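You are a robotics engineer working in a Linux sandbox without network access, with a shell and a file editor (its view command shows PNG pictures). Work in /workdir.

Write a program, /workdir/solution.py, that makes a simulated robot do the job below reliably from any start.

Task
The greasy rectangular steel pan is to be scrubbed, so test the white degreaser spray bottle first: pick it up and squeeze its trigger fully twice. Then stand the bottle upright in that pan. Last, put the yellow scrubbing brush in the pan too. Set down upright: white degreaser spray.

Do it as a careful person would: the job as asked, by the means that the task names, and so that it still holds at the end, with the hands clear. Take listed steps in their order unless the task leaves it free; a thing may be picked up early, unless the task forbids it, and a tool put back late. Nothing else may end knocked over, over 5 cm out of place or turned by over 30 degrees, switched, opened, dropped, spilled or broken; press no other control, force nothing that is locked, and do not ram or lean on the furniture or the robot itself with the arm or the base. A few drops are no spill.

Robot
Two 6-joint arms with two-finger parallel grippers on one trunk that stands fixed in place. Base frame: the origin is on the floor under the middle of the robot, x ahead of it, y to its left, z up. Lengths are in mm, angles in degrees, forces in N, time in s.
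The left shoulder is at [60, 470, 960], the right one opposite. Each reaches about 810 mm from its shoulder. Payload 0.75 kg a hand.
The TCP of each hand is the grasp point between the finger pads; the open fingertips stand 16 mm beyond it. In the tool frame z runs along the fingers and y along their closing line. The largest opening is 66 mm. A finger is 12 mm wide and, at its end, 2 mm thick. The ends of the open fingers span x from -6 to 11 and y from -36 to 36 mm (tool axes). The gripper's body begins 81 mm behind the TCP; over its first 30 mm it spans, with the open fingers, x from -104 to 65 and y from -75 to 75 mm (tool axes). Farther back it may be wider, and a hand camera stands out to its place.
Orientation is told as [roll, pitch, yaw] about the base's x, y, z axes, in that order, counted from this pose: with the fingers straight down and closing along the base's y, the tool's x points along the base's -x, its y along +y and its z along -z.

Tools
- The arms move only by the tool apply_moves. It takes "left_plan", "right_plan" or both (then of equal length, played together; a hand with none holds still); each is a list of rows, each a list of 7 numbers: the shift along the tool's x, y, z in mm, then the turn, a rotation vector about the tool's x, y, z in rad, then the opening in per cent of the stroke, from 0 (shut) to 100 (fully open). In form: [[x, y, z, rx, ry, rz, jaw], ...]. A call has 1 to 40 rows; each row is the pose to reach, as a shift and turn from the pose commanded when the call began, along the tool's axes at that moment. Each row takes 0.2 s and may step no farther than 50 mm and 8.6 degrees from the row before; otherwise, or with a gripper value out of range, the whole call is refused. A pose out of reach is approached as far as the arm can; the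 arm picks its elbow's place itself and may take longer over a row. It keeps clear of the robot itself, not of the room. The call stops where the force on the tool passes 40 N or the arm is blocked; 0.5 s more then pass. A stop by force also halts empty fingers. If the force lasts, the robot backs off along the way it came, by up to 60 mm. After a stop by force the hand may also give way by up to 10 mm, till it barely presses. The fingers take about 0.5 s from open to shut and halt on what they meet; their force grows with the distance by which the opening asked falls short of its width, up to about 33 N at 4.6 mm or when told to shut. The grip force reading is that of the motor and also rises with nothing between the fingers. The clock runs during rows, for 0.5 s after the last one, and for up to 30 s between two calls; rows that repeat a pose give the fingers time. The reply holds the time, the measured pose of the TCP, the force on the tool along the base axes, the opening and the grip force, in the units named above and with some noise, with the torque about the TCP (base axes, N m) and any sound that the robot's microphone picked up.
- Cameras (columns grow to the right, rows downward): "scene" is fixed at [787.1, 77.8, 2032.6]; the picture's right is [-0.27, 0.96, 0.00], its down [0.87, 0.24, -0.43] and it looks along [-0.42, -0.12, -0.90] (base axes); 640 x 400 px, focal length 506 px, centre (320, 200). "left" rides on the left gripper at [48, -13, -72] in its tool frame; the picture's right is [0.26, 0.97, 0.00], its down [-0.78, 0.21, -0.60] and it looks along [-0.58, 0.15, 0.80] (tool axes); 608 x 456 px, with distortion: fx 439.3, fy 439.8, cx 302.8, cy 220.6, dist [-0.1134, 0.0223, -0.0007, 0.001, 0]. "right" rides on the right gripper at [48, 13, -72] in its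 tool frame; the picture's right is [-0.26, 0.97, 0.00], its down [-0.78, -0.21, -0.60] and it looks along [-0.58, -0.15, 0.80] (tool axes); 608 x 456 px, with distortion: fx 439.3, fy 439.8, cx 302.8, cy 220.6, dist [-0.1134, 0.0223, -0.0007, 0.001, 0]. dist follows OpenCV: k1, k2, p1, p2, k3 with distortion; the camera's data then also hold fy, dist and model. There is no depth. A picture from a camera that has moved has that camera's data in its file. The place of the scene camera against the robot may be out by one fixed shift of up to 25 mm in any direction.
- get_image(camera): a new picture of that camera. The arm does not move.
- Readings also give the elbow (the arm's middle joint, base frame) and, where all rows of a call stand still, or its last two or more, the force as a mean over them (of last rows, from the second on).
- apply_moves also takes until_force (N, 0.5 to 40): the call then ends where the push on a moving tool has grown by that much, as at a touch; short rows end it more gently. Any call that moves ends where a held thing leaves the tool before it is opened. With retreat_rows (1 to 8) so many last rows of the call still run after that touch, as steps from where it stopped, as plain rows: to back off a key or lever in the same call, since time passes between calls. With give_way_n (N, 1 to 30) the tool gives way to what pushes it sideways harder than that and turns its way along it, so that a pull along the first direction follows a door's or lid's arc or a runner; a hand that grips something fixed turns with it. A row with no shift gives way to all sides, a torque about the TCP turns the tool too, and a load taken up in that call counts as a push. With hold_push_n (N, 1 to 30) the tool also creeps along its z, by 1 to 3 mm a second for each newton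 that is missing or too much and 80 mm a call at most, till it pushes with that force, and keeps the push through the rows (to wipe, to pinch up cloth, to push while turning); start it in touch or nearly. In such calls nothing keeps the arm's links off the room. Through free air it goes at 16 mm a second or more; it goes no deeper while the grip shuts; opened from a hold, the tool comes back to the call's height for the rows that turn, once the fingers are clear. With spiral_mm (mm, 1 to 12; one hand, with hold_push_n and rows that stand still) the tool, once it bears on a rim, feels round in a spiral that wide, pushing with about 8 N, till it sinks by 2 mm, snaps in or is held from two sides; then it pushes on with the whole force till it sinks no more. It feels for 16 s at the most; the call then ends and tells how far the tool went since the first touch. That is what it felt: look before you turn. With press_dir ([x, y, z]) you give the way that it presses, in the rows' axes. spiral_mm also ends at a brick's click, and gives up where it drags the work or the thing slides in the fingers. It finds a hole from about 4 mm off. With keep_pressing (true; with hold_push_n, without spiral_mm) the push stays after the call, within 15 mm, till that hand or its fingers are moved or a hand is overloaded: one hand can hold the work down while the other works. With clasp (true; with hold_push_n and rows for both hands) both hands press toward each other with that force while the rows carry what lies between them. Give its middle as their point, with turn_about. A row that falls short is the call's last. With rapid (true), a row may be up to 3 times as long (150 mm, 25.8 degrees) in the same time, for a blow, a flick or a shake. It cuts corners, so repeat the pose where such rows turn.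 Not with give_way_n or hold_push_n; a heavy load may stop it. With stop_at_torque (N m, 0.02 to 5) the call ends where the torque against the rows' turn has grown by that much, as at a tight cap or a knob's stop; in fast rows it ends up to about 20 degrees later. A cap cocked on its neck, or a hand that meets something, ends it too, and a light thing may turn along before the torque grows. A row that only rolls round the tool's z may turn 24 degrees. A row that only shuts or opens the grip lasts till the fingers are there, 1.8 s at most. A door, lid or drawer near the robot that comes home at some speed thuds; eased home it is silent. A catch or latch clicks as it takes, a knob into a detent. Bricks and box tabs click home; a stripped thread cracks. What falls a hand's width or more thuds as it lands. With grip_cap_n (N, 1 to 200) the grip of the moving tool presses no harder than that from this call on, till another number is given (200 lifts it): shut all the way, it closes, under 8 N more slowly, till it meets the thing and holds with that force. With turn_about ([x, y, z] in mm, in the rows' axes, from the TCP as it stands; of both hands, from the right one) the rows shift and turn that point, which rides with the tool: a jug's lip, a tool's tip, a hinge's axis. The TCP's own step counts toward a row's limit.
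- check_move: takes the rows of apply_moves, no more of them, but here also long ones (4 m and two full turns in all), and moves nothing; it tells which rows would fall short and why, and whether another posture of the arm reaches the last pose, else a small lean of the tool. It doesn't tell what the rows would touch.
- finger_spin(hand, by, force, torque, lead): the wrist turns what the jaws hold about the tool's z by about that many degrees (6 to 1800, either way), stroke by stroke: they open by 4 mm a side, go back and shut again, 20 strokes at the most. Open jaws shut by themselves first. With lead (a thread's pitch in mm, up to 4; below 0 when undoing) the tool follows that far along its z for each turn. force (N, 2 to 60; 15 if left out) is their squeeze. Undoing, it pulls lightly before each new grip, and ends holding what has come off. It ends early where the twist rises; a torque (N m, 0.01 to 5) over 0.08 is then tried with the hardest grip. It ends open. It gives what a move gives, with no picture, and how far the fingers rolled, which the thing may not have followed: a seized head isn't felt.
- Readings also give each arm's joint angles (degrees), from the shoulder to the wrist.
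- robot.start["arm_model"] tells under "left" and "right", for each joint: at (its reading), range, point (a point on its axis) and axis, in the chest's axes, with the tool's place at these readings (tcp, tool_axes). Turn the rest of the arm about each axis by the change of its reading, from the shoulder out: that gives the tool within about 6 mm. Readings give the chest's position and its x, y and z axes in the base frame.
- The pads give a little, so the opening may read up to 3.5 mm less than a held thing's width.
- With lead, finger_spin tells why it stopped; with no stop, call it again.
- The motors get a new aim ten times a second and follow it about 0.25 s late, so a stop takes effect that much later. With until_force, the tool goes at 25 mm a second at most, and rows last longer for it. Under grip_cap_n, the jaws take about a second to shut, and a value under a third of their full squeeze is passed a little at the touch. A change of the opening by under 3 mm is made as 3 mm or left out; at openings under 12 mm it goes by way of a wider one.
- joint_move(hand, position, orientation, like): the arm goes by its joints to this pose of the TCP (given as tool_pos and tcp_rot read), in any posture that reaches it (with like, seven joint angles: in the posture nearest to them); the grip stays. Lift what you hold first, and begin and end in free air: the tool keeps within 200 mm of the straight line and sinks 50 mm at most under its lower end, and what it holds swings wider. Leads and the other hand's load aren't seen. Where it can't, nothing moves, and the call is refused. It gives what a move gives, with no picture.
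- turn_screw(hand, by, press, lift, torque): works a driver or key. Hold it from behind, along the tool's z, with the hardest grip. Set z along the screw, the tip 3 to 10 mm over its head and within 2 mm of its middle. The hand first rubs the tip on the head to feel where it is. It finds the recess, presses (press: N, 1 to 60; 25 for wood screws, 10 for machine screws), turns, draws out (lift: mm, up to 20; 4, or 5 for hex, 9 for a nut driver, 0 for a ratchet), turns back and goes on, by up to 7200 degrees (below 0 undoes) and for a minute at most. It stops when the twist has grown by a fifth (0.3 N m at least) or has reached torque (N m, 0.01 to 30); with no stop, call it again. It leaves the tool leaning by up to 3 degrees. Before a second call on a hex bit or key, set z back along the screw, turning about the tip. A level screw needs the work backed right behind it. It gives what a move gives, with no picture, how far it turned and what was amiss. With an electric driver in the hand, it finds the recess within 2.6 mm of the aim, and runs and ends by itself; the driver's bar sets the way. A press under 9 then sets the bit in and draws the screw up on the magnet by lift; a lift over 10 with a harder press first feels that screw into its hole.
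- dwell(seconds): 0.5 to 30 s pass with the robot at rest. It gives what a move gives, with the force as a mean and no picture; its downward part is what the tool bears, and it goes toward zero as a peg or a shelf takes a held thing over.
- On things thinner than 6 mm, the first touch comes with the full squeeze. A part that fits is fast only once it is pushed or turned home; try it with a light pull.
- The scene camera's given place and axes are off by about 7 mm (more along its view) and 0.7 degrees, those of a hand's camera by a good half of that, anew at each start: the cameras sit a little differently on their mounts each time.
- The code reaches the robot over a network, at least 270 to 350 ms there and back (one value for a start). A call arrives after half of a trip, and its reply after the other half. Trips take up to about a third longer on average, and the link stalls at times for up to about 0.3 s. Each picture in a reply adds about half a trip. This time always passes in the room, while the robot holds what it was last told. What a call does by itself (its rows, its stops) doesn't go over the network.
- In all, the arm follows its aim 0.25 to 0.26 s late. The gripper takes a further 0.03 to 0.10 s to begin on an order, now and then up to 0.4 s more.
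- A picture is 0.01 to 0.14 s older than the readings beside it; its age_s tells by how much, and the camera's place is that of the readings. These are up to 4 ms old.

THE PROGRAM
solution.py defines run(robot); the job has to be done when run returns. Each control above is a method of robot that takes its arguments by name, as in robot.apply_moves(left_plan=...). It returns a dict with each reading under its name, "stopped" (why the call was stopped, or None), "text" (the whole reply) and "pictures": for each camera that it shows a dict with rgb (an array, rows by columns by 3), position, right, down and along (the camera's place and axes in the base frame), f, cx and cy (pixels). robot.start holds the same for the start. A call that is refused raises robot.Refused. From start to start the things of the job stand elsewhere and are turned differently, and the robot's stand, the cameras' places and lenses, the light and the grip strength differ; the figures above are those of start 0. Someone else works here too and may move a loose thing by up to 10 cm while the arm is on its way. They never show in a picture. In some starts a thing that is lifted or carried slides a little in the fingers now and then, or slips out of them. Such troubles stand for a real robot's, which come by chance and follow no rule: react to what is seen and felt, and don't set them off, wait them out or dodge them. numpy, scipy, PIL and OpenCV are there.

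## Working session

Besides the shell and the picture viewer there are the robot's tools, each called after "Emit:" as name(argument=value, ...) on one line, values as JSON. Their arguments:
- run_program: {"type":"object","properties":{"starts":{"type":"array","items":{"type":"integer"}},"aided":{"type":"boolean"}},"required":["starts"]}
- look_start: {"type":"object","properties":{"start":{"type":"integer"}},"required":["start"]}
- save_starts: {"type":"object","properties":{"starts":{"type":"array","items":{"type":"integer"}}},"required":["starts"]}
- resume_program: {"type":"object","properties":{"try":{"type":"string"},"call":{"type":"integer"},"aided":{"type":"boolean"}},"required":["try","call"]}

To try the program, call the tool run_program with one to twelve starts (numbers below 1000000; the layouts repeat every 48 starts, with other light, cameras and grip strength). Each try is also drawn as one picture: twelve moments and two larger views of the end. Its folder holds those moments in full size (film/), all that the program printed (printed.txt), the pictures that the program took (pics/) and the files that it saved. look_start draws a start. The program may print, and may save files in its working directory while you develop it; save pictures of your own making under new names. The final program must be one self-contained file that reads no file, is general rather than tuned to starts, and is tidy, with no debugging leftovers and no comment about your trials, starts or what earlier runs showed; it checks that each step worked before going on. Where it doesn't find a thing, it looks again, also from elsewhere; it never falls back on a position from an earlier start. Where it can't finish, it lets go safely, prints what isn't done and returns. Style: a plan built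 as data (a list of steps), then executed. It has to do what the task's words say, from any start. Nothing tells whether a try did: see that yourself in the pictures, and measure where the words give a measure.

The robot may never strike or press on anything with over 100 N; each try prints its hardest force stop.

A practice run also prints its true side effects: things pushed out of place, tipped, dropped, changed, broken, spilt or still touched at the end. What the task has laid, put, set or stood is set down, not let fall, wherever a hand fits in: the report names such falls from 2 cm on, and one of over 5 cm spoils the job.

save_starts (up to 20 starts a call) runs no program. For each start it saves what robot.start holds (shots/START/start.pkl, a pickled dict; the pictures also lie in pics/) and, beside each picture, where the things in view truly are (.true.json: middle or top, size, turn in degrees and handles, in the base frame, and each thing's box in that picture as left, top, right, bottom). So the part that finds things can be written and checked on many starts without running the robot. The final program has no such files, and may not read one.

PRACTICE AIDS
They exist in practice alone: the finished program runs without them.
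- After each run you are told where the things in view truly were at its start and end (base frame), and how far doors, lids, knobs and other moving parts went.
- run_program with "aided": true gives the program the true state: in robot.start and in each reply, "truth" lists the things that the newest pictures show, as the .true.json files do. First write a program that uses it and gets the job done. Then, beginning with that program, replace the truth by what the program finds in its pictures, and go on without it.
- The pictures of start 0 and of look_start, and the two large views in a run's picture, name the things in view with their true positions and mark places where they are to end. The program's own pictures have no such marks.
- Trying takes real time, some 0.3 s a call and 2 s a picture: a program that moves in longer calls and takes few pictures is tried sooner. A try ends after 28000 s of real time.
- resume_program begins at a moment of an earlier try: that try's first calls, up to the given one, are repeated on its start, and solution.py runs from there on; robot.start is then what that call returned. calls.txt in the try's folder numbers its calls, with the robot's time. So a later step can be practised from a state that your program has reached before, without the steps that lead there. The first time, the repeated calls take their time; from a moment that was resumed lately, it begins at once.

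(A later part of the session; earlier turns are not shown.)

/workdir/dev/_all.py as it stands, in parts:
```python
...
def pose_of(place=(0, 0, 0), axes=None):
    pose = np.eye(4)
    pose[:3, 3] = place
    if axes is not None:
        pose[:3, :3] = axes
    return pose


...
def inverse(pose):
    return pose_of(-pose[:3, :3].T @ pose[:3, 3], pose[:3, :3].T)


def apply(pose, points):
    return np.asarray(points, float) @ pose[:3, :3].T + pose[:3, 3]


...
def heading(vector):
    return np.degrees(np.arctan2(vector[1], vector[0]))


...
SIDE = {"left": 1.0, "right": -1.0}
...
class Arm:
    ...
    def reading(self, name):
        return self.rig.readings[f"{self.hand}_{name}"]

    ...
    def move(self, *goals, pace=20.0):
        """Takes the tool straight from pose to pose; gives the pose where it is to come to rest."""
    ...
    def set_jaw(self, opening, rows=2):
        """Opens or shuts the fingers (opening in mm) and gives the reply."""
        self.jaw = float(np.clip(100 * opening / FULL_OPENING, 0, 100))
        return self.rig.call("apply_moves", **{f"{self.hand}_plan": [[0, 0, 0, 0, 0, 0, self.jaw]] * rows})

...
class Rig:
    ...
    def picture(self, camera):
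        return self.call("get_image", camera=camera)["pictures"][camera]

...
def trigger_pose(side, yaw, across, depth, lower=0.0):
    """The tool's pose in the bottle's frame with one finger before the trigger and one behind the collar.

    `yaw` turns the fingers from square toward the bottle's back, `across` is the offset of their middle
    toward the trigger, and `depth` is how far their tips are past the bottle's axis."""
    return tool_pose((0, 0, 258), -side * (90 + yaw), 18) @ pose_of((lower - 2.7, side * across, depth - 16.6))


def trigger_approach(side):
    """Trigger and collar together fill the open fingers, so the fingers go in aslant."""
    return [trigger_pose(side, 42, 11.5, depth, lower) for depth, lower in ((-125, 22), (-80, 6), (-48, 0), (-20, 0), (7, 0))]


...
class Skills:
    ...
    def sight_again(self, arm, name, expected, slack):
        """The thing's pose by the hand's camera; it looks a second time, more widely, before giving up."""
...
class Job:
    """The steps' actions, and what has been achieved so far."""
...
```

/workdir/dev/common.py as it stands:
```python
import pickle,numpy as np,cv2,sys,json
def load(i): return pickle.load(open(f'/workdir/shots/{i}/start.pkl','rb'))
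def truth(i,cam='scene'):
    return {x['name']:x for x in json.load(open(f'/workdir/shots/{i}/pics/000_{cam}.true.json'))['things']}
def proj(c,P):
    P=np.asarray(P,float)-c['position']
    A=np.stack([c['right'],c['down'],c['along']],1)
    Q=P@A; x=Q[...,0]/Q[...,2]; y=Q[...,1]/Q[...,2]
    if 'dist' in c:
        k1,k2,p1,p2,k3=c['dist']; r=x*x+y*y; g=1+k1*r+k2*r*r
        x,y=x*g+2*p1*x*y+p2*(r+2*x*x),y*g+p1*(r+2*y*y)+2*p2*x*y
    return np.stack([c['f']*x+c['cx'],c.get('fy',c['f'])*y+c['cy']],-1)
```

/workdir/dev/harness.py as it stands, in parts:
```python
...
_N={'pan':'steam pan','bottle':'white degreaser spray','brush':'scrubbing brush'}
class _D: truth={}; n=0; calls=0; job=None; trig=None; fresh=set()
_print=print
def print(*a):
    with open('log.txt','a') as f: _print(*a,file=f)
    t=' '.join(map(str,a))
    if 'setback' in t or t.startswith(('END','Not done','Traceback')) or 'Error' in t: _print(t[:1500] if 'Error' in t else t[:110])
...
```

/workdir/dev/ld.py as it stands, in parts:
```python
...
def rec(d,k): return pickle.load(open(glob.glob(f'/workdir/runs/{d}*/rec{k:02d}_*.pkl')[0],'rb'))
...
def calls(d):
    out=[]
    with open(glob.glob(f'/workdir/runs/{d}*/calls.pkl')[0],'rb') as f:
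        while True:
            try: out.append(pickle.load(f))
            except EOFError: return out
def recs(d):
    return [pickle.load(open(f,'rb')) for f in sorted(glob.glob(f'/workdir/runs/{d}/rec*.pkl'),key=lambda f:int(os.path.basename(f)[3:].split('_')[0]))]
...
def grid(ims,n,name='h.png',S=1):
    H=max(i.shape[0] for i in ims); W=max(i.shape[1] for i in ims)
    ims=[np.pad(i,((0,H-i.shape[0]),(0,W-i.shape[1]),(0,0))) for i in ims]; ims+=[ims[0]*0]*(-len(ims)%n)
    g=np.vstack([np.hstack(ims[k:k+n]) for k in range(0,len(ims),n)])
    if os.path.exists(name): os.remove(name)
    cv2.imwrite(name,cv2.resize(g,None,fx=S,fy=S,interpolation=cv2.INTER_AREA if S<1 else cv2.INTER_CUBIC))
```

```bash
cd /workdir; grep -v TEXT runs/032_start45/log.txt | cut -c1-200
```

```text
   [0 t0] #0 survey bottle [ 606. -155.  855.] -15 err [-36.8  15.3] brush [ 390. -100.  855.] 125 err [-39.3  17.4] pan [431. 160. 855.] -0 err [-38.7  17.4]
   [3 t6] #1 survey bottle [ 607. -153.  855.] -16 err [-35.8  16.8] brush [390. -98. 855.] 125 err [-39.2  19.1] pan [431. 163. 855.] 180 err [-38.6  20. ]
pick up the bottle
   [21 t32] pick right bottle bearing 50 dip -8
   [23 t39] #10 survey bottle [ 607. -153.  855.] -15 err [-35.7  16.9] brush [390. -98. 855.] 125 err [-39.2  19.1] pan [431. 163. 855.] 180 err [-38.6  20. ]
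   [24 t39] #11 r bottle sc 0.60 seen 0.26 col 1.00 d [ 38.6  -1.  -17.8] dyaw 1 tilt 5.2 tcp [-124.4 -107.   229.3]
   [26 t42] #12 r bottle sc 0.56 seen 0.39 col 1.00 d [1.9 1.3 0.8] dyaw -0 tilt 6.3 tcp [ -84.6 -102.   210.8]
   [28 t46] #13 r bottle sc 0.60 seen 0.41 col 1.00 d [-0.5 -1.6  2.1] dyaw 1 tilt 6.2 tcp [-49.  -56.6 215.3]
   [30 t49] #14 r bottle sc 0.69 seen 0.59 col 1.00 d [ 0.6 -0.6  1.6] dyaw -0 tilt 6.1 tcp [-28.7 -29.5 213.5]
   [32 t54] #15 r bottle sc 0.77 seen 0.33 col 1.00 d [0.7 0.2 2.6] dyaw -0 tilt 6.2 tcp [  2.7   1.4 212.4]
   [40 t64] picked right bottle open 31.9 grip [  3.2   3.5 215.8] bias [ 41.3  -1.6 -10.8] true [ 664.7 -157.4  916. ] yaw -14 tilt 0
bring the free hand to the trigger
   [40 t64] route right 2 legs
   [44 t87] carried to [330.6 101.4 983. ] yaw 60 err 3.2 open 31.9 q [ 49.  34.  55. -84. -62.  83.]
   [47 t90] #21 l bottle sc 0.78 seen 0.40 col 1.00 d [-4.1 -8.  33.5] dyaw 5 tilt 3.4 tcp [119.8  86.8 258.3]
   [49 t93] #22 l bottle sc 0.77 seen 0.41 col 1.00 d [-4.6 -1.1 -1.4] dyaw -1 tilt 3.4 tcp [103.2  93.7 283.9]
   [51 t96] #23 l bottle sc 0.74 seen 0.50 col 1.00 d [-1.  -1.2 -4.2] dyaw 0 tilt 3.6 tcp [ 73.   62.  290.8]
   [53 t100] #24 l bottle sc 0.68 seen 0.47 col 1.00 d [-0.6  0.8 -2.7] dyaw -0 tilt 3.4 tcp [ 47.4  37.6 283.1]
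   [55 t103] #25 l bottle sc 0.61 seen 0.55 col 1.00 d [ 0.7  1.2 -1.5] dyaw 1 tilt 3.3 tcp [ 30.9  17.  273.3]
squeeze the trigger fully
   [57 t103] #27 l bottle sc 0.60 seen 0.55 col 1.00 d [-0.2  0.2 -0.4] dyaw 5 tilt 3.2 tcp [ 30.9  16.8 273.6]
   [59 t108] #28 l bottle sc 0.59 seen 0.45 col 1.00 d [ 0.3 -0.1 -0.7] dyaw -0 tilt 3.5 tcp [ 13.7  -1.2 264.1]
   [63 t125] SHUT 52.9 true [324.   89.2 997. ] yaw 63 tilt 1 inpan [-146.   -53.8  142. ] trigger 20.0
  setback: the trigger did not go all the way
   [69 t149] #30 survey brush [390. -99. 855.] 125 err [-38.9  18. ] pan [431. 163. 855.] 180 err [-38.6  20. ]
bring the free hand to the trigger
   [73 t157] SLIDE -26.981874685494613 grip [ -5.   -6.6 188.8] open 31.9 true [372.1  90.8 987. ] yaw 53 tilt 1 inpan [-97.9 -52.2 132. ]
   [73 t157] carried to [ 379.6  112.8 1006.5] yaw 50 err 29.3 open 31.9 q [ 47.  35.  54. -85. -54.  83.]
   [76 t161] #34 l bottle sc 0.81 seen 0.36 col 1.00 d [  4.4 -13.1 -12.2] dyaw 5 tilt 3.6 tcp [116.6  97.3 304.2]
   [78 t164] #35 l bottle sc 0.75 seen 0.35 col 1.00 d [3.4 1.4 0.6] dyaw 0 tilt 3.8 tcp [ 99.7  96.3 281.6]
   [80 t167] #36 l bottle sc 0.68 seen 0.51 col 1.00 d [-3.  -1.5 -3. ] dyaw -0 tilt 3.9 tcp [ 72.3  62.7 290.6]
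   [82 t170] #37 l bottle sc 0.63 seen 0.46 col 1.00 d [-0.3  0.3 -2.7] dyaw -0 tilt 4.1 tcp [ 49.3  36.4 283.5]
   [84 t174] #38 l bottle sc 0.60 seen 0.54 col 1.00 d [-0.3  1.1 -2. ] dyaw 0 tilt 4.0 tcp [ 29.7  16.6 274.5]
squeeze the trigger fully
   [86 t174] #40 l bottle sc 0.58 seen 0.53 col 1.00 d [-1.   0.7 -0.2] dyaw 5 tilt 3.7 tcp [ 29.9  15.4 274.5]
   [88 t178] #41 l bottle sc 0.53 seen 0.45 col 1.00 d [ 0.8 -0.3 -1.7] dyaw 0 tilt 4.0 tcp [ 13.9  -0.2 265.4]
   [92 t193] SHUT 51.0 true [371.1  90.8 994. ] yaw 53 tilt 0 inpan [-98.9 -52.2 139. ] trigger 22.0
squeeze the trigger fully again
   [97 t209] #44 l bottle sc 0.61 seen 0.54 col 1.00 d [1.  0.8 0.8] dyaw 5 tilt 4.2 tcp [ 34.7  16.6 266.5]
   [99 t213] #45 l bottle sc 0.54 seen 0.48 col 1.00 d [-1.3 -0.4 -3. ] dyaw 0 tilt 4.7 tcp [ 15.   -1.9 269.9]
   [103 t228] SHUT 51.5 true [371.2  89.7 995. ] yaw 54 tilt 0 inpan [-98.8 -53.3 140. ] trigger 21.6
  setback: the trigger did not go all the way
   [109 t250] #47 survey brush [390. -99. 855.] 125 err [-38.9  18. ] pan [431. 163. 855.] 180 err [-38.6  20. ]
bring the free hand to the trigger
   [112 t259] carried to [433.   50.5 980.3] yaw 50 err 3.1 open 31.9 q [ 38.  35.  59. -83. -64.  78.]
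   [115 t262] #50 l bottle sc 0.77 seen 0.40 col 1.00 d [ 3.8 -2.5 11. ] dyaw 5 tilt 3.7 tcp [110.   90.8 281. ]
   [117 t265] #51 l bottle sc 0.71 seen 0.44 col 1.00 d [2.8 0.9 1. ] dyaw -1 tilt 3.7 tcp [100.1  97.9 280. ]
   [119 t268] #52 l bottle sc 0.70 seen 0.49 col 1.00 d [-3.1 -0.3 -3.6] dyaw 0 tilt 4.0 tcp [ 72.1  60.1 291.9]
   [121 t272] #53 l bottle sc 0.68 seen 0.47 col 1.00 d [-0.7  0.4 -2.6] dyaw -0 tilt 4.1 tcp [ 47.6  36.8 283.5]
   [123 t275] #54 l bottle sc 0.60 seen 0.53 col 1.00 d [ 0.1  1.  -2. ] dyaw 0 tilt 4.2 tcp [ 31.2  17.2 272.8]
squeeze the trigger fully again
   [125 t275] #56 l bottle sc 0.60 seen 0.52 col 1.00 d [-0.1  0.2 -0.4] dyaw 5 tilt 4.1 tcp [ 31.1  17.1 273.1]
   [127 t279] #57 l bottle sc 0.56 seen 0.47 col 1.00 d [-0.6  0.2 -1.9] dyaw 0 tilt 4.3 tcp [ 13.5  -2.8 266.6]
   [131 t294] SHUT 50.7 true [425.2  29.7 965. ] yaw 54 tilt 0 inpan [ -44.8 -113.3  110. ] trigger 22.0
stand the bottle upright in the pan
   [137 t316] #59 survey brush [390. -99. 855.] 125 err [-38.9  18. ] pan [431. 163. 855.] 180 err [-38.6  20. ]
   [143 t336] SLIDE 35.99363551283133 grip [  7.7   6.5 224.8] open 31.9 true [369.5  79.5 948. ] yaw -33 tilt 4 inpan [-100.5  -63.5   93. ]
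   [144 t339] carried to [368.8  96.  983.2] yaw -31 err 17.5 open 31.9 q [ 75.  34.  52.  86. -55. -96.]
   [145 t339] #63 survey brush [390. -99. 855.] 125 err [-39.1  18.4] pan [431. 163. 855.] 180 err [-38.6  20. ]
   [145 t339] over pan sc 0.40 seen 0.78 bias [ 41.3  -1.6 -10.8] believed [103.8  65.6 139. ] true [370.5  79.5 981. ] yaw -33 tilt 5 inpan [-99.5 -63.5 126. ]
   [148 t344] #64 survey brush [390. -98. 855.] 125 err [-39.3  18.7] pan [431. 163. 855.] 180 err [-38.6  20. ]
   [148 t344] over pan sc 0.42 seen 0.59 bias [ 41.3  -1.6 -10.8] believed [ 80.4  46.5 140.1] true [393.5  98.4 982. ] yaw -32 tilt 5 inpan [-76.5 -44.6 127. ]
   [162 t368] touch 5.8 xy [ 1.6 -1.5] open 31.9 true [395.5  91.5 857. ] yaw -33 tilt 4 inpan [-74.5 -51.5   2. ]
   [167 t380] route right 2 legs
   [170 t386] #67 survey bottle [353. 113. 859.] -31 err [-31.9  24.1] brush [389. -98. 855.] 125 err [-39.7  19.5] pan [431. 163. 855.] 180 err [-38.6  20. ]
pick up the brush
   [170 t386] pick right brush bearing 0 dip 60
   [172 t392] #68 survey bottle [353. 113. 859.] -31 err [-31.9  24.1] brush [389. -98. 855.] 125 err [-39.7  19.5] pan [431. 163. 855.] 180 err [-38.6  19.9]
   [173 t392] #69 r brush sc 0.89 seen 0.57 col 0.90 d [ -9.4 -26.    2.9] dyaw 5 tilt 2.3 tcp [-76.3 -13.  139.5]
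   [175 t396] #70 r brush sc 0.92 seen 0.68 col 0.92 d [-0.2 -0.1  1.3] dyaw -0 tilt 2.3 tcp [-87.2  -0.3 141.6]
   [177 t399] #71 r brush sc 0.09 seen 0.36 col 0.00 d [  0.8 -16.7  -9.1] dyaw -5 tilt 2.4 tcp [-25.7 -11.6 122.7]
   [178 t399] #72 r brush sc 0.07 seen 0.16 col 0.58 d [-12.8 -47.   -1.8] dyaw 23 tilt 5.2 tcp [-25.6 -28.9 118.7]
  setback: the right hand's camera doesn't see the brush
   [181 t406] #73 survey bottle [353. 113. 859.] -31 err [-31.9  24.1] brush [ 343. -152.  855.] 126 err [-38.6  16.9] pan [431. 163. 855.] 180 err [-38.6  19.9]
pick up the brush
   [181 t406] pick right brush bearing 0 dip 60
   [183 t413] #74 survey bottle [353. 113. 859.] -31 err [-31.9  24.1] brush [ 343. -152.  855.] 126 err [-38.6  16.9] pan [431. 163. 855.] 180 err [-38.6  19.9]
   [184 t413] #75 r brush sc 0.84 seen 0.58 col 0.94 d [-12.7 -24.7   4.3] dyaw 6 tilt 1.9 tcp [-79.  -13.8 138.9]
   [186 t417] #76 r brush sc 0.89 seen 0.69 col 0.95 d [-0.5  1.8  0.8] dyaw -0 tilt 2.1 tcp [-89.8  -0.3 141.8]
   [188 t420] #77 r brush sc 0.82 seen 0.50 col 0.90 d [5.3 1.8 0.8] dyaw 1 tilt 2.0 tcp [-36.4   5.5 112.5]
   [190 t424] #78 r brush sc 0.64 seen 0.39 col 0.97 d [3.1 2.5 2.8] dyaw 1 tilt 1.7 tcp [-4.9  3.8 67.9]
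   [195 t435] picked right brush open 22.7 grip [-4.5 -0.2 70.3] bias [ 36.4 -20.3  -2.1] true [ 381. -167.  988.] yaw 127 tilt 0
put the brush in the pan
   [198 t451] carried to [ 350.6 -100.4  913.5] yaw -30 err 0.9 open 22.7 q [ 64.  22.  79. -30.  81. 100.]
   [206 t464] touch 8.0 xy [0.9 1.2] open 22.7 true [343. -90. 854.] yaw -34 tilt 5
pick up the brush
   [211 t476] pick left brush bearing 0 dip 60
   [211 t476] route left 2 legs
   [214 t482] #81 survey bottle [353. 113. 859.] -31 err [-31.9  24.1] brush [302. -73. 855.] -36 err [-39.8  18.5] pan [431. 163. 855.] 180 err [-38.7  19.9]
   [215 t482] #82 l brush sc 0.85 seen 0.63 col 1.00 d [-5.7  0.6  8.3] dyaw 2 tilt 4.4 tcp [-69.8  -5.2 136. ]
   [217 t487] #83 l brush sc 0.88 seen 0.74 col 1.00 d [ 0.5 -0.8  2.9] dyaw 0 tilt 4.4 tcp [-87.8   0.5 137.3]
   [219 t490] #84 l brush sc 0.83 seen 0.54 col 1.00 d [ 2.  -0.7  0.7] dyaw -0 tilt 4.7 tcp [-41.4  -1.9 117.4]
   [221 t494] #85 l brush sc 0.60 seen 0.47 col 1.00 d [3.9 2.4 0.8] dyaw 0 tilt 5.3 tcp [-8.1 -3.1 68.5]
   [226 t505] picked left brush open 22.1 grip [-4.5  0.1 69.7] bias [ 38.  -17.9  -0.8] true [346. -93. 985.] yaw -34 tilt 8
put the brush in the pan
   [226 t505] route left 3 legs
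   [230 t528] carried to [ 548.2  139.2 1007.4] yaw -75 err 1.7 open 22.1 q [ 25.  29.  52.  27.  76. -52.]
   [231 t528] #87 survey bottle [353. 113. 859.] -31 err [-31.9  24.1] pan [431. 163. 855.] -180 err [-38.6  20.1]
   [231 t528] over pan sc 0.77 seen 0.50 bias [ 42.8 -10.3  -0.8] believed [-74.   13.6 153.2] true [541. 143. 995.] yaw -77 tilt 3 inpan [ 71.   0. 140.]
   [245 t555] touch 6.8 xy [ 0.2 -1.9] open 22.1 true [542. 149. 859.] yaw -78 tilt 0 inpan [72.  6.  4.]
take the hands clear and look the work over
   [251 t567] #89 survey bottle [353. 113. 859.] -31 err [-31.9  24.1] brush [517. 175. 859.] -80 err [-39.4  24.4] pan [431. 163. 855.] 180 err [-38.6  20. ]
The job is done.
END calls 251 pics 89 t 567.1 cpu 48
```

```bash
cd /workdir; for d in runs/02[4-9]_* runs/03*; do [ -f $d/log.txt ] && { echo == $d; grep -v TEXT $d/log.txt | grep -B1 SHUT | grep -v '^--' | sed -E 's/.*(tilt [0-9.]+ tcp .*)/\1/; s/.*(SHUT [0-9.]+).*(trigger.*)/   \1 \2/' | paste - - ; }; done; cd dev; python - <<'E'
from ld import *
r=rec('032_start45',29)
for k,v in r['truth'].items():
    if 'degreaser' in k: print(v)
for c in calls('032_start45')[58:66]:
    print(c[0],c[1],{k:v for k,v in c[3].items() if k in('time_s','left_opening','left_grasp_force','right_grasp_force','left_wrist_force','right_wrist_force','left_tool_pos')}, [l for l in c[3]['text'].split('\n') if 'ound' in l or 'click' in l])
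E
```

```text
== runs/028_start2
tilt 1.8 tcp [ 15.1   1.9 262. ]	   SHUT 50.1 trigger 22.0
tilt 1.4 tcp [ 14.4   2.2 264.2]	   SHUT 50.5 trigger 22.0
== runs/028_start4
tilt 5.9 tcp [ 13.5   0.7 263.4]	   SHUT 50.8 trigger 22.0
tilt 5.8 tcp [ 14.7   1.2 266.7]	   SHUT 50.8 trigger 22.0
== runs/028_start5
== runs/028_start6
tilt 6.1 tcp [ 13.8  -1.8 262.1]	   SHUT 49.2 trigger 22.0
tilt 5.2 tcp [ 14.3  -1.3 266.5]	   SHUT 49.7 trigger 22.0
== runs/032_start1038
tilt 1.7 tcp [ 14.5   1.3 261. ]	   SHUT 50.4 trigger 22.0
tilt 1.9 tcp [ 12.1  -0.5 263.5]	   SHUT 50.4 trigger 22.0
== runs/032_start21
tilt 1.2 tcp [ 14.7  -1.8 263.1]	   SHUT 50.7 trigger 22.0
tilt 1.9 tcp [ 11.8  -0.3 264.4]	   SHUT 50.9 trigger 22.0
== runs/032_start291
tilt 1.6 tcp [ 15.5  -0.9 258.5]	   SHUT 49.6 trigger 22.0
tilt 1.1 tcp [ 14.5  -1.4 270.6]	   SHUT 50.3 trigger 22.0
== runs/032_start32
tilt 6.0 tcp [ 12.9   0.6 262.3]	   SHUT 50.8 trigger 22.0
tilt 6.1 tcp [ 13.6  -1.4 266.7]	   SHUT 50.8 trigger 22.0
== runs/032_start45
tilt 3.5 tcp [ 13.7  -1.2 264.1]	   SHUT 52.9 trigger 20.0
tilt 4.0 tcp [ 13.9  -0.2 265.4]	   SHUT 51.0 trigger 22.0
tilt 4.7 tcp [ 15.   -1.9 269.9]	   SHUT 51.5 trigger 21.6
tilt 4.3 tcp [ 13.5  -2.8 266.6]	   SHUT 50.7 trigger 22.0
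== runs/032_start46
tilt 4.4 tcp [ 14.6   0.8 267.3]	   SHUT 50.9 trigger 20.1
tilt 2.3 tcp [ 15.3  -1.9 260.6]	   SHUT 50.2 trigger 21.9
== runs/032_start5
tilt 2.8 tcp [ 14.1  -0.4 262.3]	   SHUT 50.6 trigger 22.0
tilt 2.4 tcp [ 14.4   0.8 267.1]	   SHUT 50.7 trigger 22.0
== runs/032_start99
tilt 1.6 tcp [ 13.2  -2.5 266.8]	   SHUT 50.2 trigger 22.0
tilt 1.7 tcp [ 13.1  -0.3 267. ]	   SHUT 50.5 trigger 22.0
{'name': 'white degreaser spray', 'centre': [327.0, 95.0, 1153.0], 'size': [97.0, 84.0, 310.0], 'yaw': -117.0, 'tilt': 1, 'foot_top_z': [997.0, 1309.0]}
{'name': 'degreaser trigger', 'centre': [339.0, 114.0, 1261.0], 'handles': [[340.0, 116.0, 1247.0]], 'moves': 'turns', 'axis': [-0.89, 0.45, 0.02], 'pivot': [340.0, 114.0, 1290.0], 'now': 20.0, 'shut_open': [0.0, 22.0]}
59 get_image {} []
60 apply_moves {'time_s': 117.0, 'left_tool_pos': [324.5, 104.7, 1264.9], 'left_wrist_force': [-1.5, 2.5, -6.4], 'left_opening': 66.1, 'left_grasp_force': 0.0, 'right_wrist_force': [2.2, 2.7, -6.1], 'right_grasp_force': 27.7} []
61 apply_moves {'time_s': 122.7, 'left_tool_pos': [322.1, 103.0, 1264.3], 'left_wrist_force': [-4.7, 12.9, -13.8], 'left_opening': 66.1, 'left_grasp_force': 0.0, 'right_wrist_force': [4.4, 3.0, -5.1], 'right_grasp_force': 28.1} []
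62 apply_moves {'time_s': 124.8, 'left_tool_pos': [318.8, 98.7, 1264.4], 'left_wrist_force': [-4.0, 4.2, -0.3], 'left_opening': 52.9, 'left_grasp_force': 27.1, 'right_wrist_force': [3.9, 3.4, -5.0], 'right_grasp_force': 28.3} ['heard: click']
63 get_image {} []
64 apply_moves {'time_s': 126.9, 'left_tool_pos': [323.1, 102.1, 1265.0], 'left_wrist_force': [-3.1, 1.9, -4.7], 'left_opening': 66.1, 'left_grasp_force': 0.4, 'right_wrist_force': [4.6, 2.4, -5.2], 'right_grasp_force': 28.4} []
65 apply_moves {'time_s': 135.8, 'left_tool_pos': [327.0, 107.6, 1268.1], 'left_wrist_force': [3.6, -9.5, 4.3], 'left_opening': 66.1, 'left_grasp_force': 0.1, 'right_wrist_force': [1.6, 3.5, -6.0], 'right_grasp_force': 28.3} []
66 apply_moves {'time_s': 142.9, 'left_tool_pos': [321.4, 133.9, 1275.2], 'left_wrist_force': [9.6, -10.6, 7.9], 'left_opening': 66.1, 'left_grasp_force': 0.1, 'right_wrist_force': [0.6, 1.7, -6.6], 'right_grasp_force': 27.6} []
```

```bash
cd /workdir/dev; cat > mkres.py <<'E'
"""mkres.py run call exp.py : solution.py = src + harness + restored state + experiment"""
import sys,base64
from ld import *
d,call,exp=sys.argv[1],int(sys.argv[2]),sys.argv[3]
cs=calls(d); rs=[r for r in recs(d) if r['call']<=call]; r=rs[-1]
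c=cs[call-1]; assert c[0]==call
jaw={}
for x in cs[:call]:
    for h in SIDE:
        if h+'_plan' in x[2]: jaw[h]=x[2][h+'_plan'][-1][6]
read={}
for x in cs[:call]: read.update(x[3])
st=dict(arms=c[4],jaw=jaw,mount=r['mount'],held=r['held'],poses=r['poses'],biases=r['biases'],camera_error=r['camera_error'],read=read,fits=r['fits'],truth=r['truth'])
out=open('_all.py').read()+open('harness.py').read()+f'''
import base64
ST=_pk.loads(base64.b64decode({base64.b64encode(pickle.dumps(st))!r}))
def restore(robot):
    class R:
        start={{**ST['read'],**robot.start}}; Refused=robot.Refused
        def __getattr__(s,n): return getattr(robot,n)
    _D.truth.update(ST['truth'])
    job=Job(R())
    for h,a in job.rig.arms.items():
        a.held,a.lead,a.sense=ST['arms'][h]; a.grip=ST['held'][h][1]; a.mount=ST['mount'][h]; a.jaw=ST['jaw'].get(h,100.)
    job.room.poses,job.room.biases,job.room.camera_error=ST['poses'],ST['biases'],ST['camera_error']
    return job
'''+open(exp).read()
open('../solution.py','w').write(out)
E
cat > x1.py <<'E'
def run(robot):
    job=restore(robot); arm=job.rig.arms['left']; sk=job.skills; side=1
    pose=ST['fits'][-1][2]
    side=1 if apply(inverse(pose),arm.pose[:3,3]-100*arm.pose[:3,2])[1]>0 else -1
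    def st(tag):
        job.rig.picture('scene'); L=inverse(pose)@arm.pose; t=_D.truth[_N['bottle']]
        _print(tag,'open',arm.opening,'F',arm.reading('grasp_force'),'trig',_D.truth['degreaser trigger']['now'],'tcp',L[:3,3],'tilt',t['tilt'],t['centre'],'wf',arm.reading('wrist_force'))
    def jaw(cap):
        arm.jaw=0.; job.rig.call('apply_moves',left_plan=[[0,0,0,0,0,0,0]]*6,grip_cap_n=cap)
    for lower,across2 in ((0,None),(6,None),(0,8),(6,8)):
        arm.move(pose@trigger_pose(side,10,14,11,lower),pace=5); st(f'--- seat {lower} {across2}')
        jaw(12); 
        if across2: arm.move(pose@trigger_pose(side,10,across2,11,lower),pace=5)
        st('cap12')
        for cap in (17,22,200): jaw(cap); st(f'cap{cap}')
        arm.set_jaw(66,3); arm.move(pose@trigger_approach(side)[-1],pace=5); st('open')
        pose=sk.sight_again(arm,'bottle',pose,10)
E
python mkres.py 032_start45 59 x1.py
```

```text
(no output)
```

Emit:
resume_program(try="032_start45", call=59, aided=true)

```text
start 45: the program ran to its end; ended at 284 s after 66 calls; force stops 0; side effects: degreaser is still touched; picture: runs/033_start45/film.png
truly, at the start (base frame, mm): white degreaser spray middle [649.0, -172.0, 1010.0], turned 164.0 degrees; degreaser trigger middle [682.0, -181.0, 1120.0], turned to -0.0 degrees (shut 0.0, open 22.0); gastro pan top [470.0, 143.0, 859.0], turned 0.0 degrees; scrubbing brush middle [429.0, -117.0, 897.0], turned 126.0 degrees; steam pan middle [470.0, 143.0, 905.0], turned 0.0 degrees; baked-on ramekin middle [580.0, -597.0, 878.0], turned -90.0 degrees
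truly, at the end (base frame, mm): white degreaser spray middle [327.0, 91.0, 1150.0], turned -110.0 degrees; degreaser trigger middle [337.0, 126.0, 1260.0], turned to -0.0 degrees (shut 0.0, open 22.0); gastro pan top [470.0, 143.0, 859.0], turned 0.0 degrees; scrubbing brush middle [429.0, -117.0, 897.0], turned 126.0 degrees; steam pan middle [470.0, 143.0, 905.0], turned 0.0 degrees
truly, parts that move: degreaser trigger turns from 0 (shut) to 22 (open) degrees: -0 at the start, -0 to 19.9 on the way, -0 at the end; dish soap pump slides from 0 (shut) to 20 (open) mm: -0 at the start, -0 to -0 on the way, -0 at the end; sanitiser pump slides from 0 (shut) to 20 (open) mm: -0 at the start, -0 to -0 on the way, -0 at the end
wf [-4.6, 12.6, -12.4]
cap12 open 65.5 F 10.5 trig 0.4 tcp [  7.9   3.8 259.7] tilt 3 [325.0, 96.0, 1153.0] wf [-3.8, 10.3, -5.6]
cap17 open 61.6 F 16.2 trig 6.8 tcp [  5.5   3.8 259.5] tilt 3 [324.0, 97.0, 1154.0] wf [-2.4, 3.1, 0.3]
cap22 open 59.6 F 17.9 trig 9.5 tcp [  4.4   4.2 259.2] tilt 4 [324.0, 97.0, 1154.0] wf [-2.9, 3.9, -0.7]
cap200 open 54.3 F 24.5 trig 17.8 tcp [  1.6   5.4 258.3] tilt 4 [322.0, 98.0, 1154.0] wf [-7.6, 2.6, -3.8]
open open 66.1 F 0.1 trig -0.0 tcp [ 20.2  -0.8 267. ] tilt 2 [325.0, 96.0, 1152.0] wf [-11.2, 5.0, -10.3]
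--- seat 6 None open 66.1 F 0.2 trig 1.6 tcp [  8.6   5.8 253.2] tilt 4 [324.0, 97.0, 1153.0] wf [-5.2, 10.9, -12.8]
cap12 open 65.8 F 10.3 trig 2.0 tcp [  8.4   5.4 253.4] tilt 4 [324.0, 97.0, 1153.0] wf [-4.5, 1.9, 0.2]
cap17 open 63.0 F 15.2 trig 6.2 tcp [  6.8   5.6 252.7] tilt 4 [324.0, 98.0, 1154.0] wf [-3.5, 2.3, -0.4]
cap22 open 61.0 F 17.7 trig 8.8 tcp [  5.5   6.  252.7] tilt 4 [323.0, 98.0, 1154.0] wf [-6.0, 6.4, -6.1]
cap200 open 54.6 F 24.6 trig 18.2 tcp [  2.4   6.7 251.9] tilt 4 [323.0, 98.0, 1154.0] wf [-5.6, 2.1, -1.1]
open open 66.1 F 0.1 trig -0.0 tcp [ 19.4  -0.8 266.8] tilt 2 [328.0, 92.0, 1152.0] wf [-12.7, 3.9, -11.4]
--- seat 0 8 open 66.1 F 0.2 trig -0.0 tcp [ 11.1   2.7 257.7] tilt 1 [334.0, 88.0, 1153.0] wf [-7.1, 12.2, -11.9]
cap12 open 64.1 F 10.0 trig 2.9 tcp [  9.2   2.4 258.2] tilt 1 [333.0, 89.0, 1155.0] wf [-6.7, 12.1, -8.2]
cap17 open 60.8 F 14.3 trig 7.5 tcp [  7.9   2.7 258.7] tilt 1 [333.0, 89.0, 1155.0] wf [-7.1, 5.4, -3.7]
cap22 open 57.7 F 19.3 trig 12.6 tcp [  6.4   3.4 259.1] tilt 1 [332.0, 88.0, 1155.0] wf [-9.2, 4.5, -3.3]
cap200 open 53.2 F 26.5 trig 19.9 tcp [  4.3   4.  259.4] tilt 1 [332.0, 88.0, 1156.0] wf [-5.6, 2.4, -5.8]
open open 66.1 F 0.0 trig -0.0 tcp [ 19.8  -1.  269.9] tilt 2 [326.0, 91.0, 1152.0] wf [-10.1, 2.8, -7.9]
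--- seat 6 8 open 66.1 F 0.4 trig 0.4 tcp [  9.5   6.  256. ] tilt 2 [328.0, 92.0, 1152.0] wf [-6.6, 9.3, -8.7]
cap12 open 64.7 F 9.7 trig 2.8 tcp [  8.5   4.9 255.3] tilt 3 [329.0, 92.0, 1152.0] wf [-9.1, 10.5, -9.3]
cap17 open 61.9 F 14.7 trig 7.1 tcp [  7.4   5.3 255. ] tilt 3 [329.0, 92.0, 1152.0] wf [-6.3, 7.4, -7.2]
cap22 open 58.8 F 19.2 trig 11.6 tcp [  5.9   6.1 254.7] tilt 3 [328.0, 92.0, 1152.0] wf [-8.9, 7.4, -8.3]
cap200 open 53.5 F 25.6 trig 19.9 tcp [  4.    6.4 254.8] tilt 3 [328.0, 92.0, 1152.0] wf [-4.1, -1.2, 0.4]
open open 66.1 F 0.0 trig -0.0 tcp [ 19.4  -2.  265. ] tilt 1 [327.0, 91.0, 1150.0] wf [-12.0, 5.9, -11.6]
```

```bash
cd /workdir/dev; cat > x1.py <<'E'
def run(robot):
    job=restore(robot); arm=job.rig.arms['left']; sk=job.skills; side=1
    pose=ST['fits'][-1][2]
    side=1 if apply(inverse(pose),arm.pose[:3,3]-100*arm.pose[:3,2])[1]>0 else -1
    def st(tag):
        job.rig.picture('left'); L=inverse(pose)@arm.pose; t=_D.truth[_N['bottle']]
        _print(tag,arm.opening,'F',arm.reading('grasp_force'),'trig',_D.truth['degreaser trigger']['now'],'tcp',L[:3,3],'tilt',t['tilt'],'wf',arm.reading('wrist_force'),'#',_D.n)
    for lower in (0,6,12,17):
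        arm.move(pose@trigger_pose(side,10,14,11,lower),pace=5); st(f'--- seat {lower}')
        arm.set_jaw(0,4); st('shut'); job.rig.picture('right')
        arm.move(pose@trigger_pose(side,10,3,11,lower),pace=5); st('pulled')
        arm.set_jaw(66,3); arm.move(pose@trigger_approach(side)[-1],pace=5)
        pose=sk.sight_again(arm,'bottle',pose,10)
E
python mkres.py 032_start45 59 x1.py
```

```text
(no output)
```

Emit:
resume_program(try="032_start45", call=59, aided=true)

```text
start 45: the program ran to its end; ended at 260 s after 52 calls; force stops 0; side effects: degreaser is still touched; picture: runs/034_start45/film.png
truly, at the start (base frame, mm): white degreaser spray middle [649.0, -172.0, 1010.0], turned 164.0 degrees; degreaser trigger middle [682.0, -181.0, 1120.0], turned to -0.0 degrees (shut 0.0, open 22.0); gastro pan top [470.0, 143.0, 859.0], turned 0.0 degrees; scrubbing brush middle [429.0, -117.0, 897.0], turned 126.0 degrees; steam pan middle [470.0, 143.0, 905.0], turned 0.0 degrees; baked-on ramekin middle [580.0, -597.0, 878.0], turned -90.0 degrees
truly, at the end (base frame, mm): white degreaser spray middle [328.0, 90.0, 1147.0], turned -101.0 degrees; degreaser trigger middle [334.0, 125.0, 1256.0], turned to -0.0 degrees (shut 0.0, open 22.0); gastro pan top [470.0, 143.0, 859.0], turned 0.0 degrees; scrubbing brush middle [429.0, -117.0, 897.0], turned 126.0 degrees; steam pan middle [470.0, 143.0, 905.0], turned 0.0 degrees
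truly, parts that move: degreaser trigger turns from 0 (shut) to 22 (open) degrees: -0 at the start, -0 to 20.1 on the way, -0 at the end
--- seat 0 66.1 F 0.4 trig 0.2 tcp [  9.4   4.3 259.4] tilt 1 wf [-4.2, 12.8, -12.4] # 1
shut 52.9 F 26.8 trig 20.1 tcp [  3.8   5.  258.8] tilt 1 wf [-4.6, 4.4, -1.4] # 3
pulled 52.9 F 26.6 trig 20.1 tcp [  3.3   4.9 258.8] tilt 1 wf [-5.8, 9.4, -7.0] # 5
--- seat 6 66.1 F 1.0 trig 0.7 tcp [  9.    5.2 254.4] tilt 1 wf [-4.1, 10.0, -10.6] # 7
shut 53.8 F 24.3 trig 18.5 tcp [  3.5   6.8 252.8] tilt 1 wf [-8.5, 2.3, -2.2] # 9
pulled 53.5 F 23.6 trig 18.5 tcp [  2.9   5.8 252.6] tilt 1 wf [-5.6, 7.7, -7.9] # 11
--- seat 12 66.1 F 1.6 trig 0.6 tcp [  9.9   7.9 250.4] tilt 1 wf [-5.1, 7.7, -8.4] # 13
shut 54.0 F 25.7 trig 17.9 tcp [  4.2  10.1 248.6] tilt 1 wf [-5.8, 1.1, -0.5] # 15
pulled 53.8 F 25.8 trig 17.9 tcp [  3.1   7.9 248.3] tilt 1 wf [-6.3, 5.6, -6.4] # 17
--- seat 17 66.1 F 0.5 trig 0.1 tcp [ 11.9  10.6 249.2] tilt 1 wf [-7.4, 10.8, -9.8] # 19
shut 51.0 F 25.7 trig 19.8 tcp [  6.9  13.1 247.6] tilt 2 wf [-9.8, 4.6, -0.2] # 21
pulled 50.7 F 25.7 trig 19.8 tcp [  5.5  10.4 247.2] tilt 2 wf [-10.3, 9.5, -1.1] # 23
```

```bash
cd /workdir/dev; python - <<'E'
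from ld import *
rs=recs('034_start45')
ims=[]
for k in (0,1,2,7,12,13,14,19):
    pass
print([(i+1,r['cam']) for i,r in enumerate(rs)])
for k in (1,2,3,11,12,13):
    r=rs[k-1]; ims.append(picture(r)['rgb'][:,:,::-1])
grid(ims,3)
E
```

```text
[(1, 'left'), (2, 'scene'), (3, 'left'), (4, 'right'), (5, 'left'), (6, 'left'), (7, 'left'), (8, 'scene'), (9, 'left'), (10, 'right'), (11, 'left'), (12, 'left'), (13, 'left'), (14, 'scene'), (15, 'left'), (16, 'right'), (17, 'left'), (18, 'left'), (19, 'left'), (20, 'scene'), (21, 'left'), (22, 'right'), (23, 'left'), (24, 'left')]
```

View /workdir/dev/h.png

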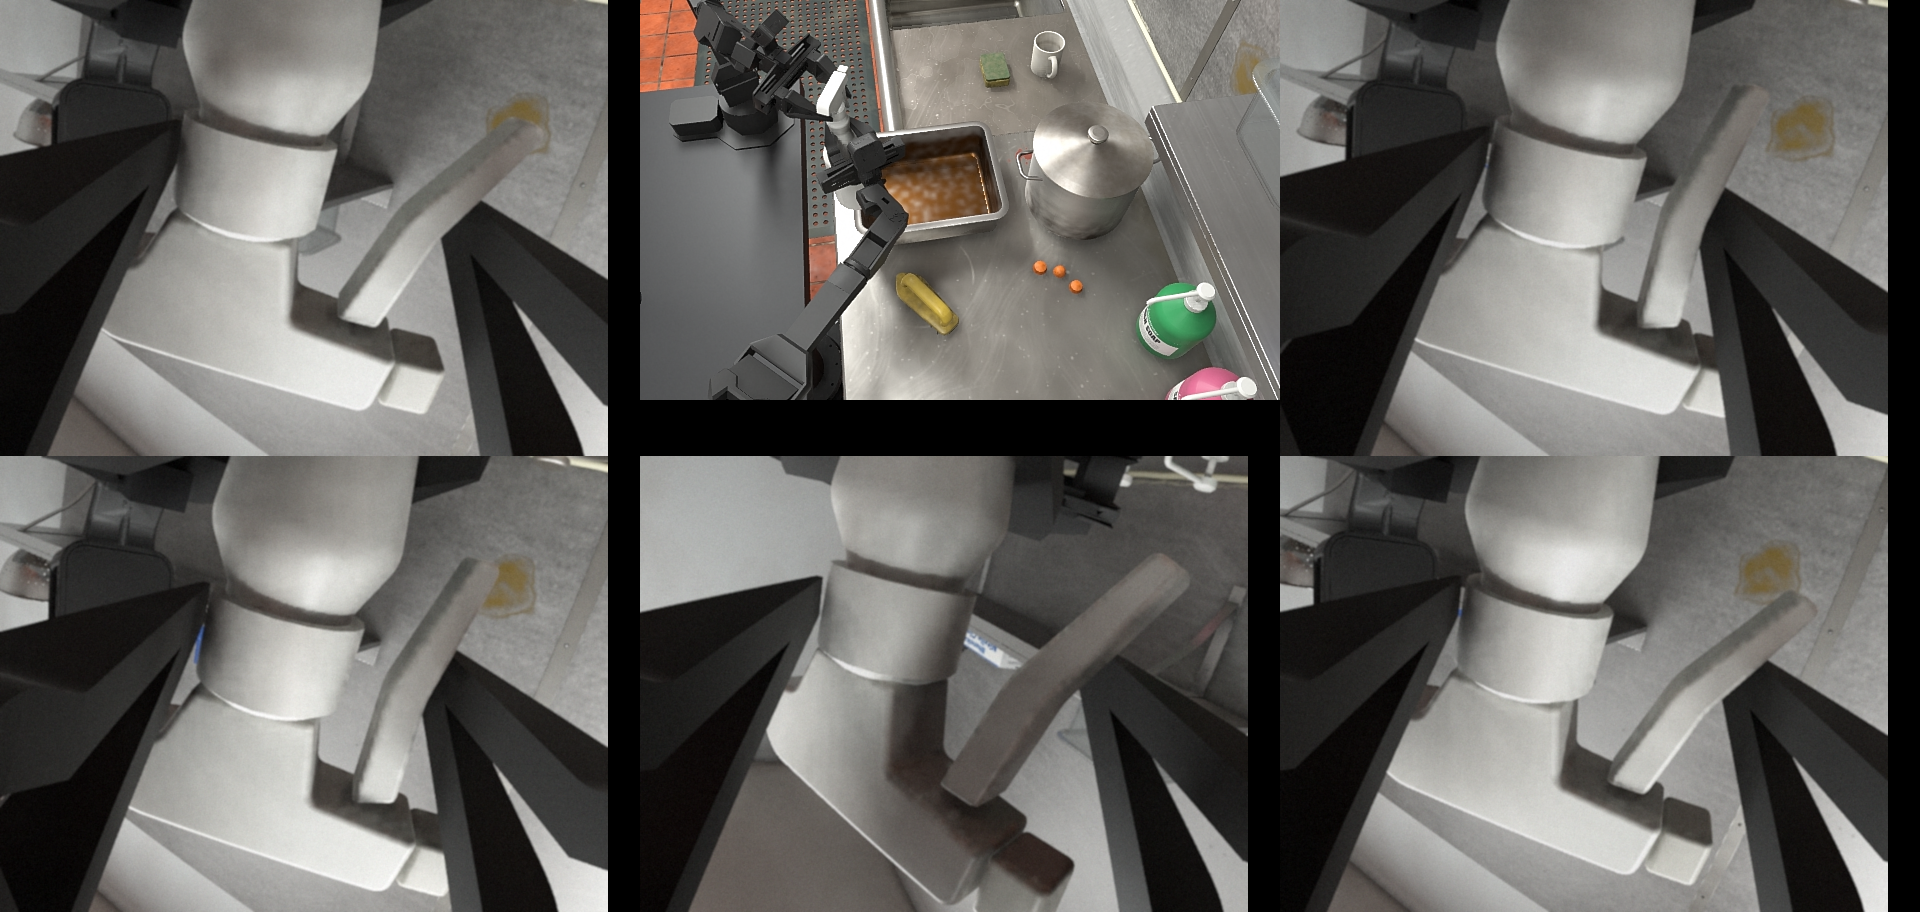

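```bash
cd /workdir/dev; cat > x1.py <<'E'
def run(robot):
    job=restore(robot); arm=job.rig.arms['left']; sk=job.skills; side=1
    pose=ST['fits'][-1][2]
    side=1 if apply(inverse(pose),arm.pose[:3,3]-100*arm.pose[:3,2])[1]>0 else -1
    def st(tag):
        job.rig.picture('left'); L=inverse(pose)@arm.pose; t=_D.truth[_N['bottle']]
        _print(tag,arm.opening,'F',arm.reading('grasp_force'),'trig',_D.truth['degreaser trigger']['now'],'tcp',L[:3,3],'yaw',round(-side*heading(L[:3,2])-90),'tilt',t['tilt'],t['yaw'],'#',_D.n)
    for drop,yaw,across,depth in ((7,10,14,11),(11,10,14,11),(11,20,13,11),(14,15,13,11)):
        dn=pose_of((0,0,-drop))
        arm.move(pose@dn@trigger_pose(side,42,11.5,-20),pace=5); pose=sk.sight_again(arm,'bottle',pose,10)
        arm.move(pose@dn@trigger_pose(side,42,11.5,7),pace=5); pose=sk.sight_again(arm,'bottle',pose,10); st(f'--- in {drop}')
        arm.move(pose@dn@trigger_pose(side,yaw,across,depth),pace=5); st(f'seat')
        arm.set_jaw(0,4); st('shut')
        arm.set_jaw(66,3); arm.move(pose@dn@trigger_pose(side,42,11.5,7),pose@dn@trigger_pose(side,42,11.5,-20),pace=5)
        pose=sk.sight_again(arm,'bottle',pose,10)
E
python mkres.py 032_start45 57 x1.py
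```

```text
(no output)
```

Emit:
resume_program(try="032_start45", call=57, aided=true)

```text
start 45: the program ran to its end; ended at 280 s after 60 calls; force stops 0; side effects: degreaser is still touched; picture: runs/035_start45/film.png
truly, at the start (base frame, mm): white degreaser spray middle [649.0, -172.0, 1010.0], turned 164.0 degrees; degreaser trigger middle [682.0, -181.0, 1120.0], turned to -0.0 degrees (shut 0.0, open 22.0); gastro pan top [470.0, 143.0, 859.0], turned 0.0 degrees; scrubbing brush middle [429.0, -117.0, 897.0], turned 126.0 degrees; steam pan middle [470.0, 143.0, 905.0], turned 0.0 degrees; baked-on ramekin middle [580.0, -597.0, 878.0], turned -90.0 degrees
truly, at the end (base frame, mm): white degreaser spray middle [326.0, 92.0, 1152.0], turned -113.0 degrees; degreaser trigger middle [335.0, 125.0, 1262.0], turned to -0.0 degrees (shut 0.0, open 22.0); gastro pan top [470.0, 143.0, 859.0], turned 0.0 degrees; scrubbing brush middle [429.0, -117.0, 897.0], turned 126.0 degrees; steam pan middle [470.0, 143.0, 905.0], turned 0.0 degrees
truly, parts that move: degreaser trigger turns from 0 (shut) to 22 (open) degrees: -0 at the start, -0 to 22 on the way, -0 at the end; dish soap pump slides from 0 (shut) to 20 (open) mm: -0 at the start, -0 to -0 on the way, -0 at the end; sanitiser pump slides from 0 (shut) to 20 (open) mm: -0 at the start, -0 to -0 on the way, -0 at the end
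--- in 7 66.1 F 0.1 trig -0.0 tcp [ 14.3  -0.4 260.4] yaw 42 tilt 2 -117.0 # 3
seat 66.1 F 0.4 trig 1.2 tcp [  8.8   3.1 251.9] yaw 11 tilt 1 -117.0 # 4
shut 50.1 F 28.0 trig 22.0 tcp [  2.4   5.6 251.7] yaw 12 tilt 1 -117.0 # 6
--- in 11 66.1 F 0.1 trig -0.0 tcp [ 14.1  -0.3 256.7] yaw 42 tilt 2 -117.0 # 10
seat 66.1 F 0.2 trig 3.3 tcp [  7.6   3.5 246.7] yaw 11 tilt 1 -116.0 # 11
shut 50.7 F 27.8 trig 22.0 tcp [  0.7   5.7 245.6] yaw 12 tilt 1 -116.0 # 13
--- in 11 65.5 F 0.0 trig -0.0 tcp [ 13.9  -1.2 258.4] yaw 42 tilt 3 -117.0 # 17
seat 66.1 F 1.3 trig 1.1 tcp [  8.9   1.2 249.2] yaw 21 tilt 2 -116.0 # 18
shut 48.4 F 26.6 trig 22.0 tcp [  1.    3.4 248.4] yaw 22 tilt 2 -114.0 # 20
--- in 14 66.1 F 0.0 trig -0.0 tcp [ 14.5  -0.5 253.6] yaw 43 tilt 2 -114.0 # 24
seat 66.1 F 0.2 trig 3.0 tcp [  8.7   2.5 243.8] yaw 16 tilt 2 -113.0 # 25
shut 49.6 F 28.1 trig 22.0 tcp [  1.4   5.  242.9] yaw 17 tilt 2 -113.0 # 27
```

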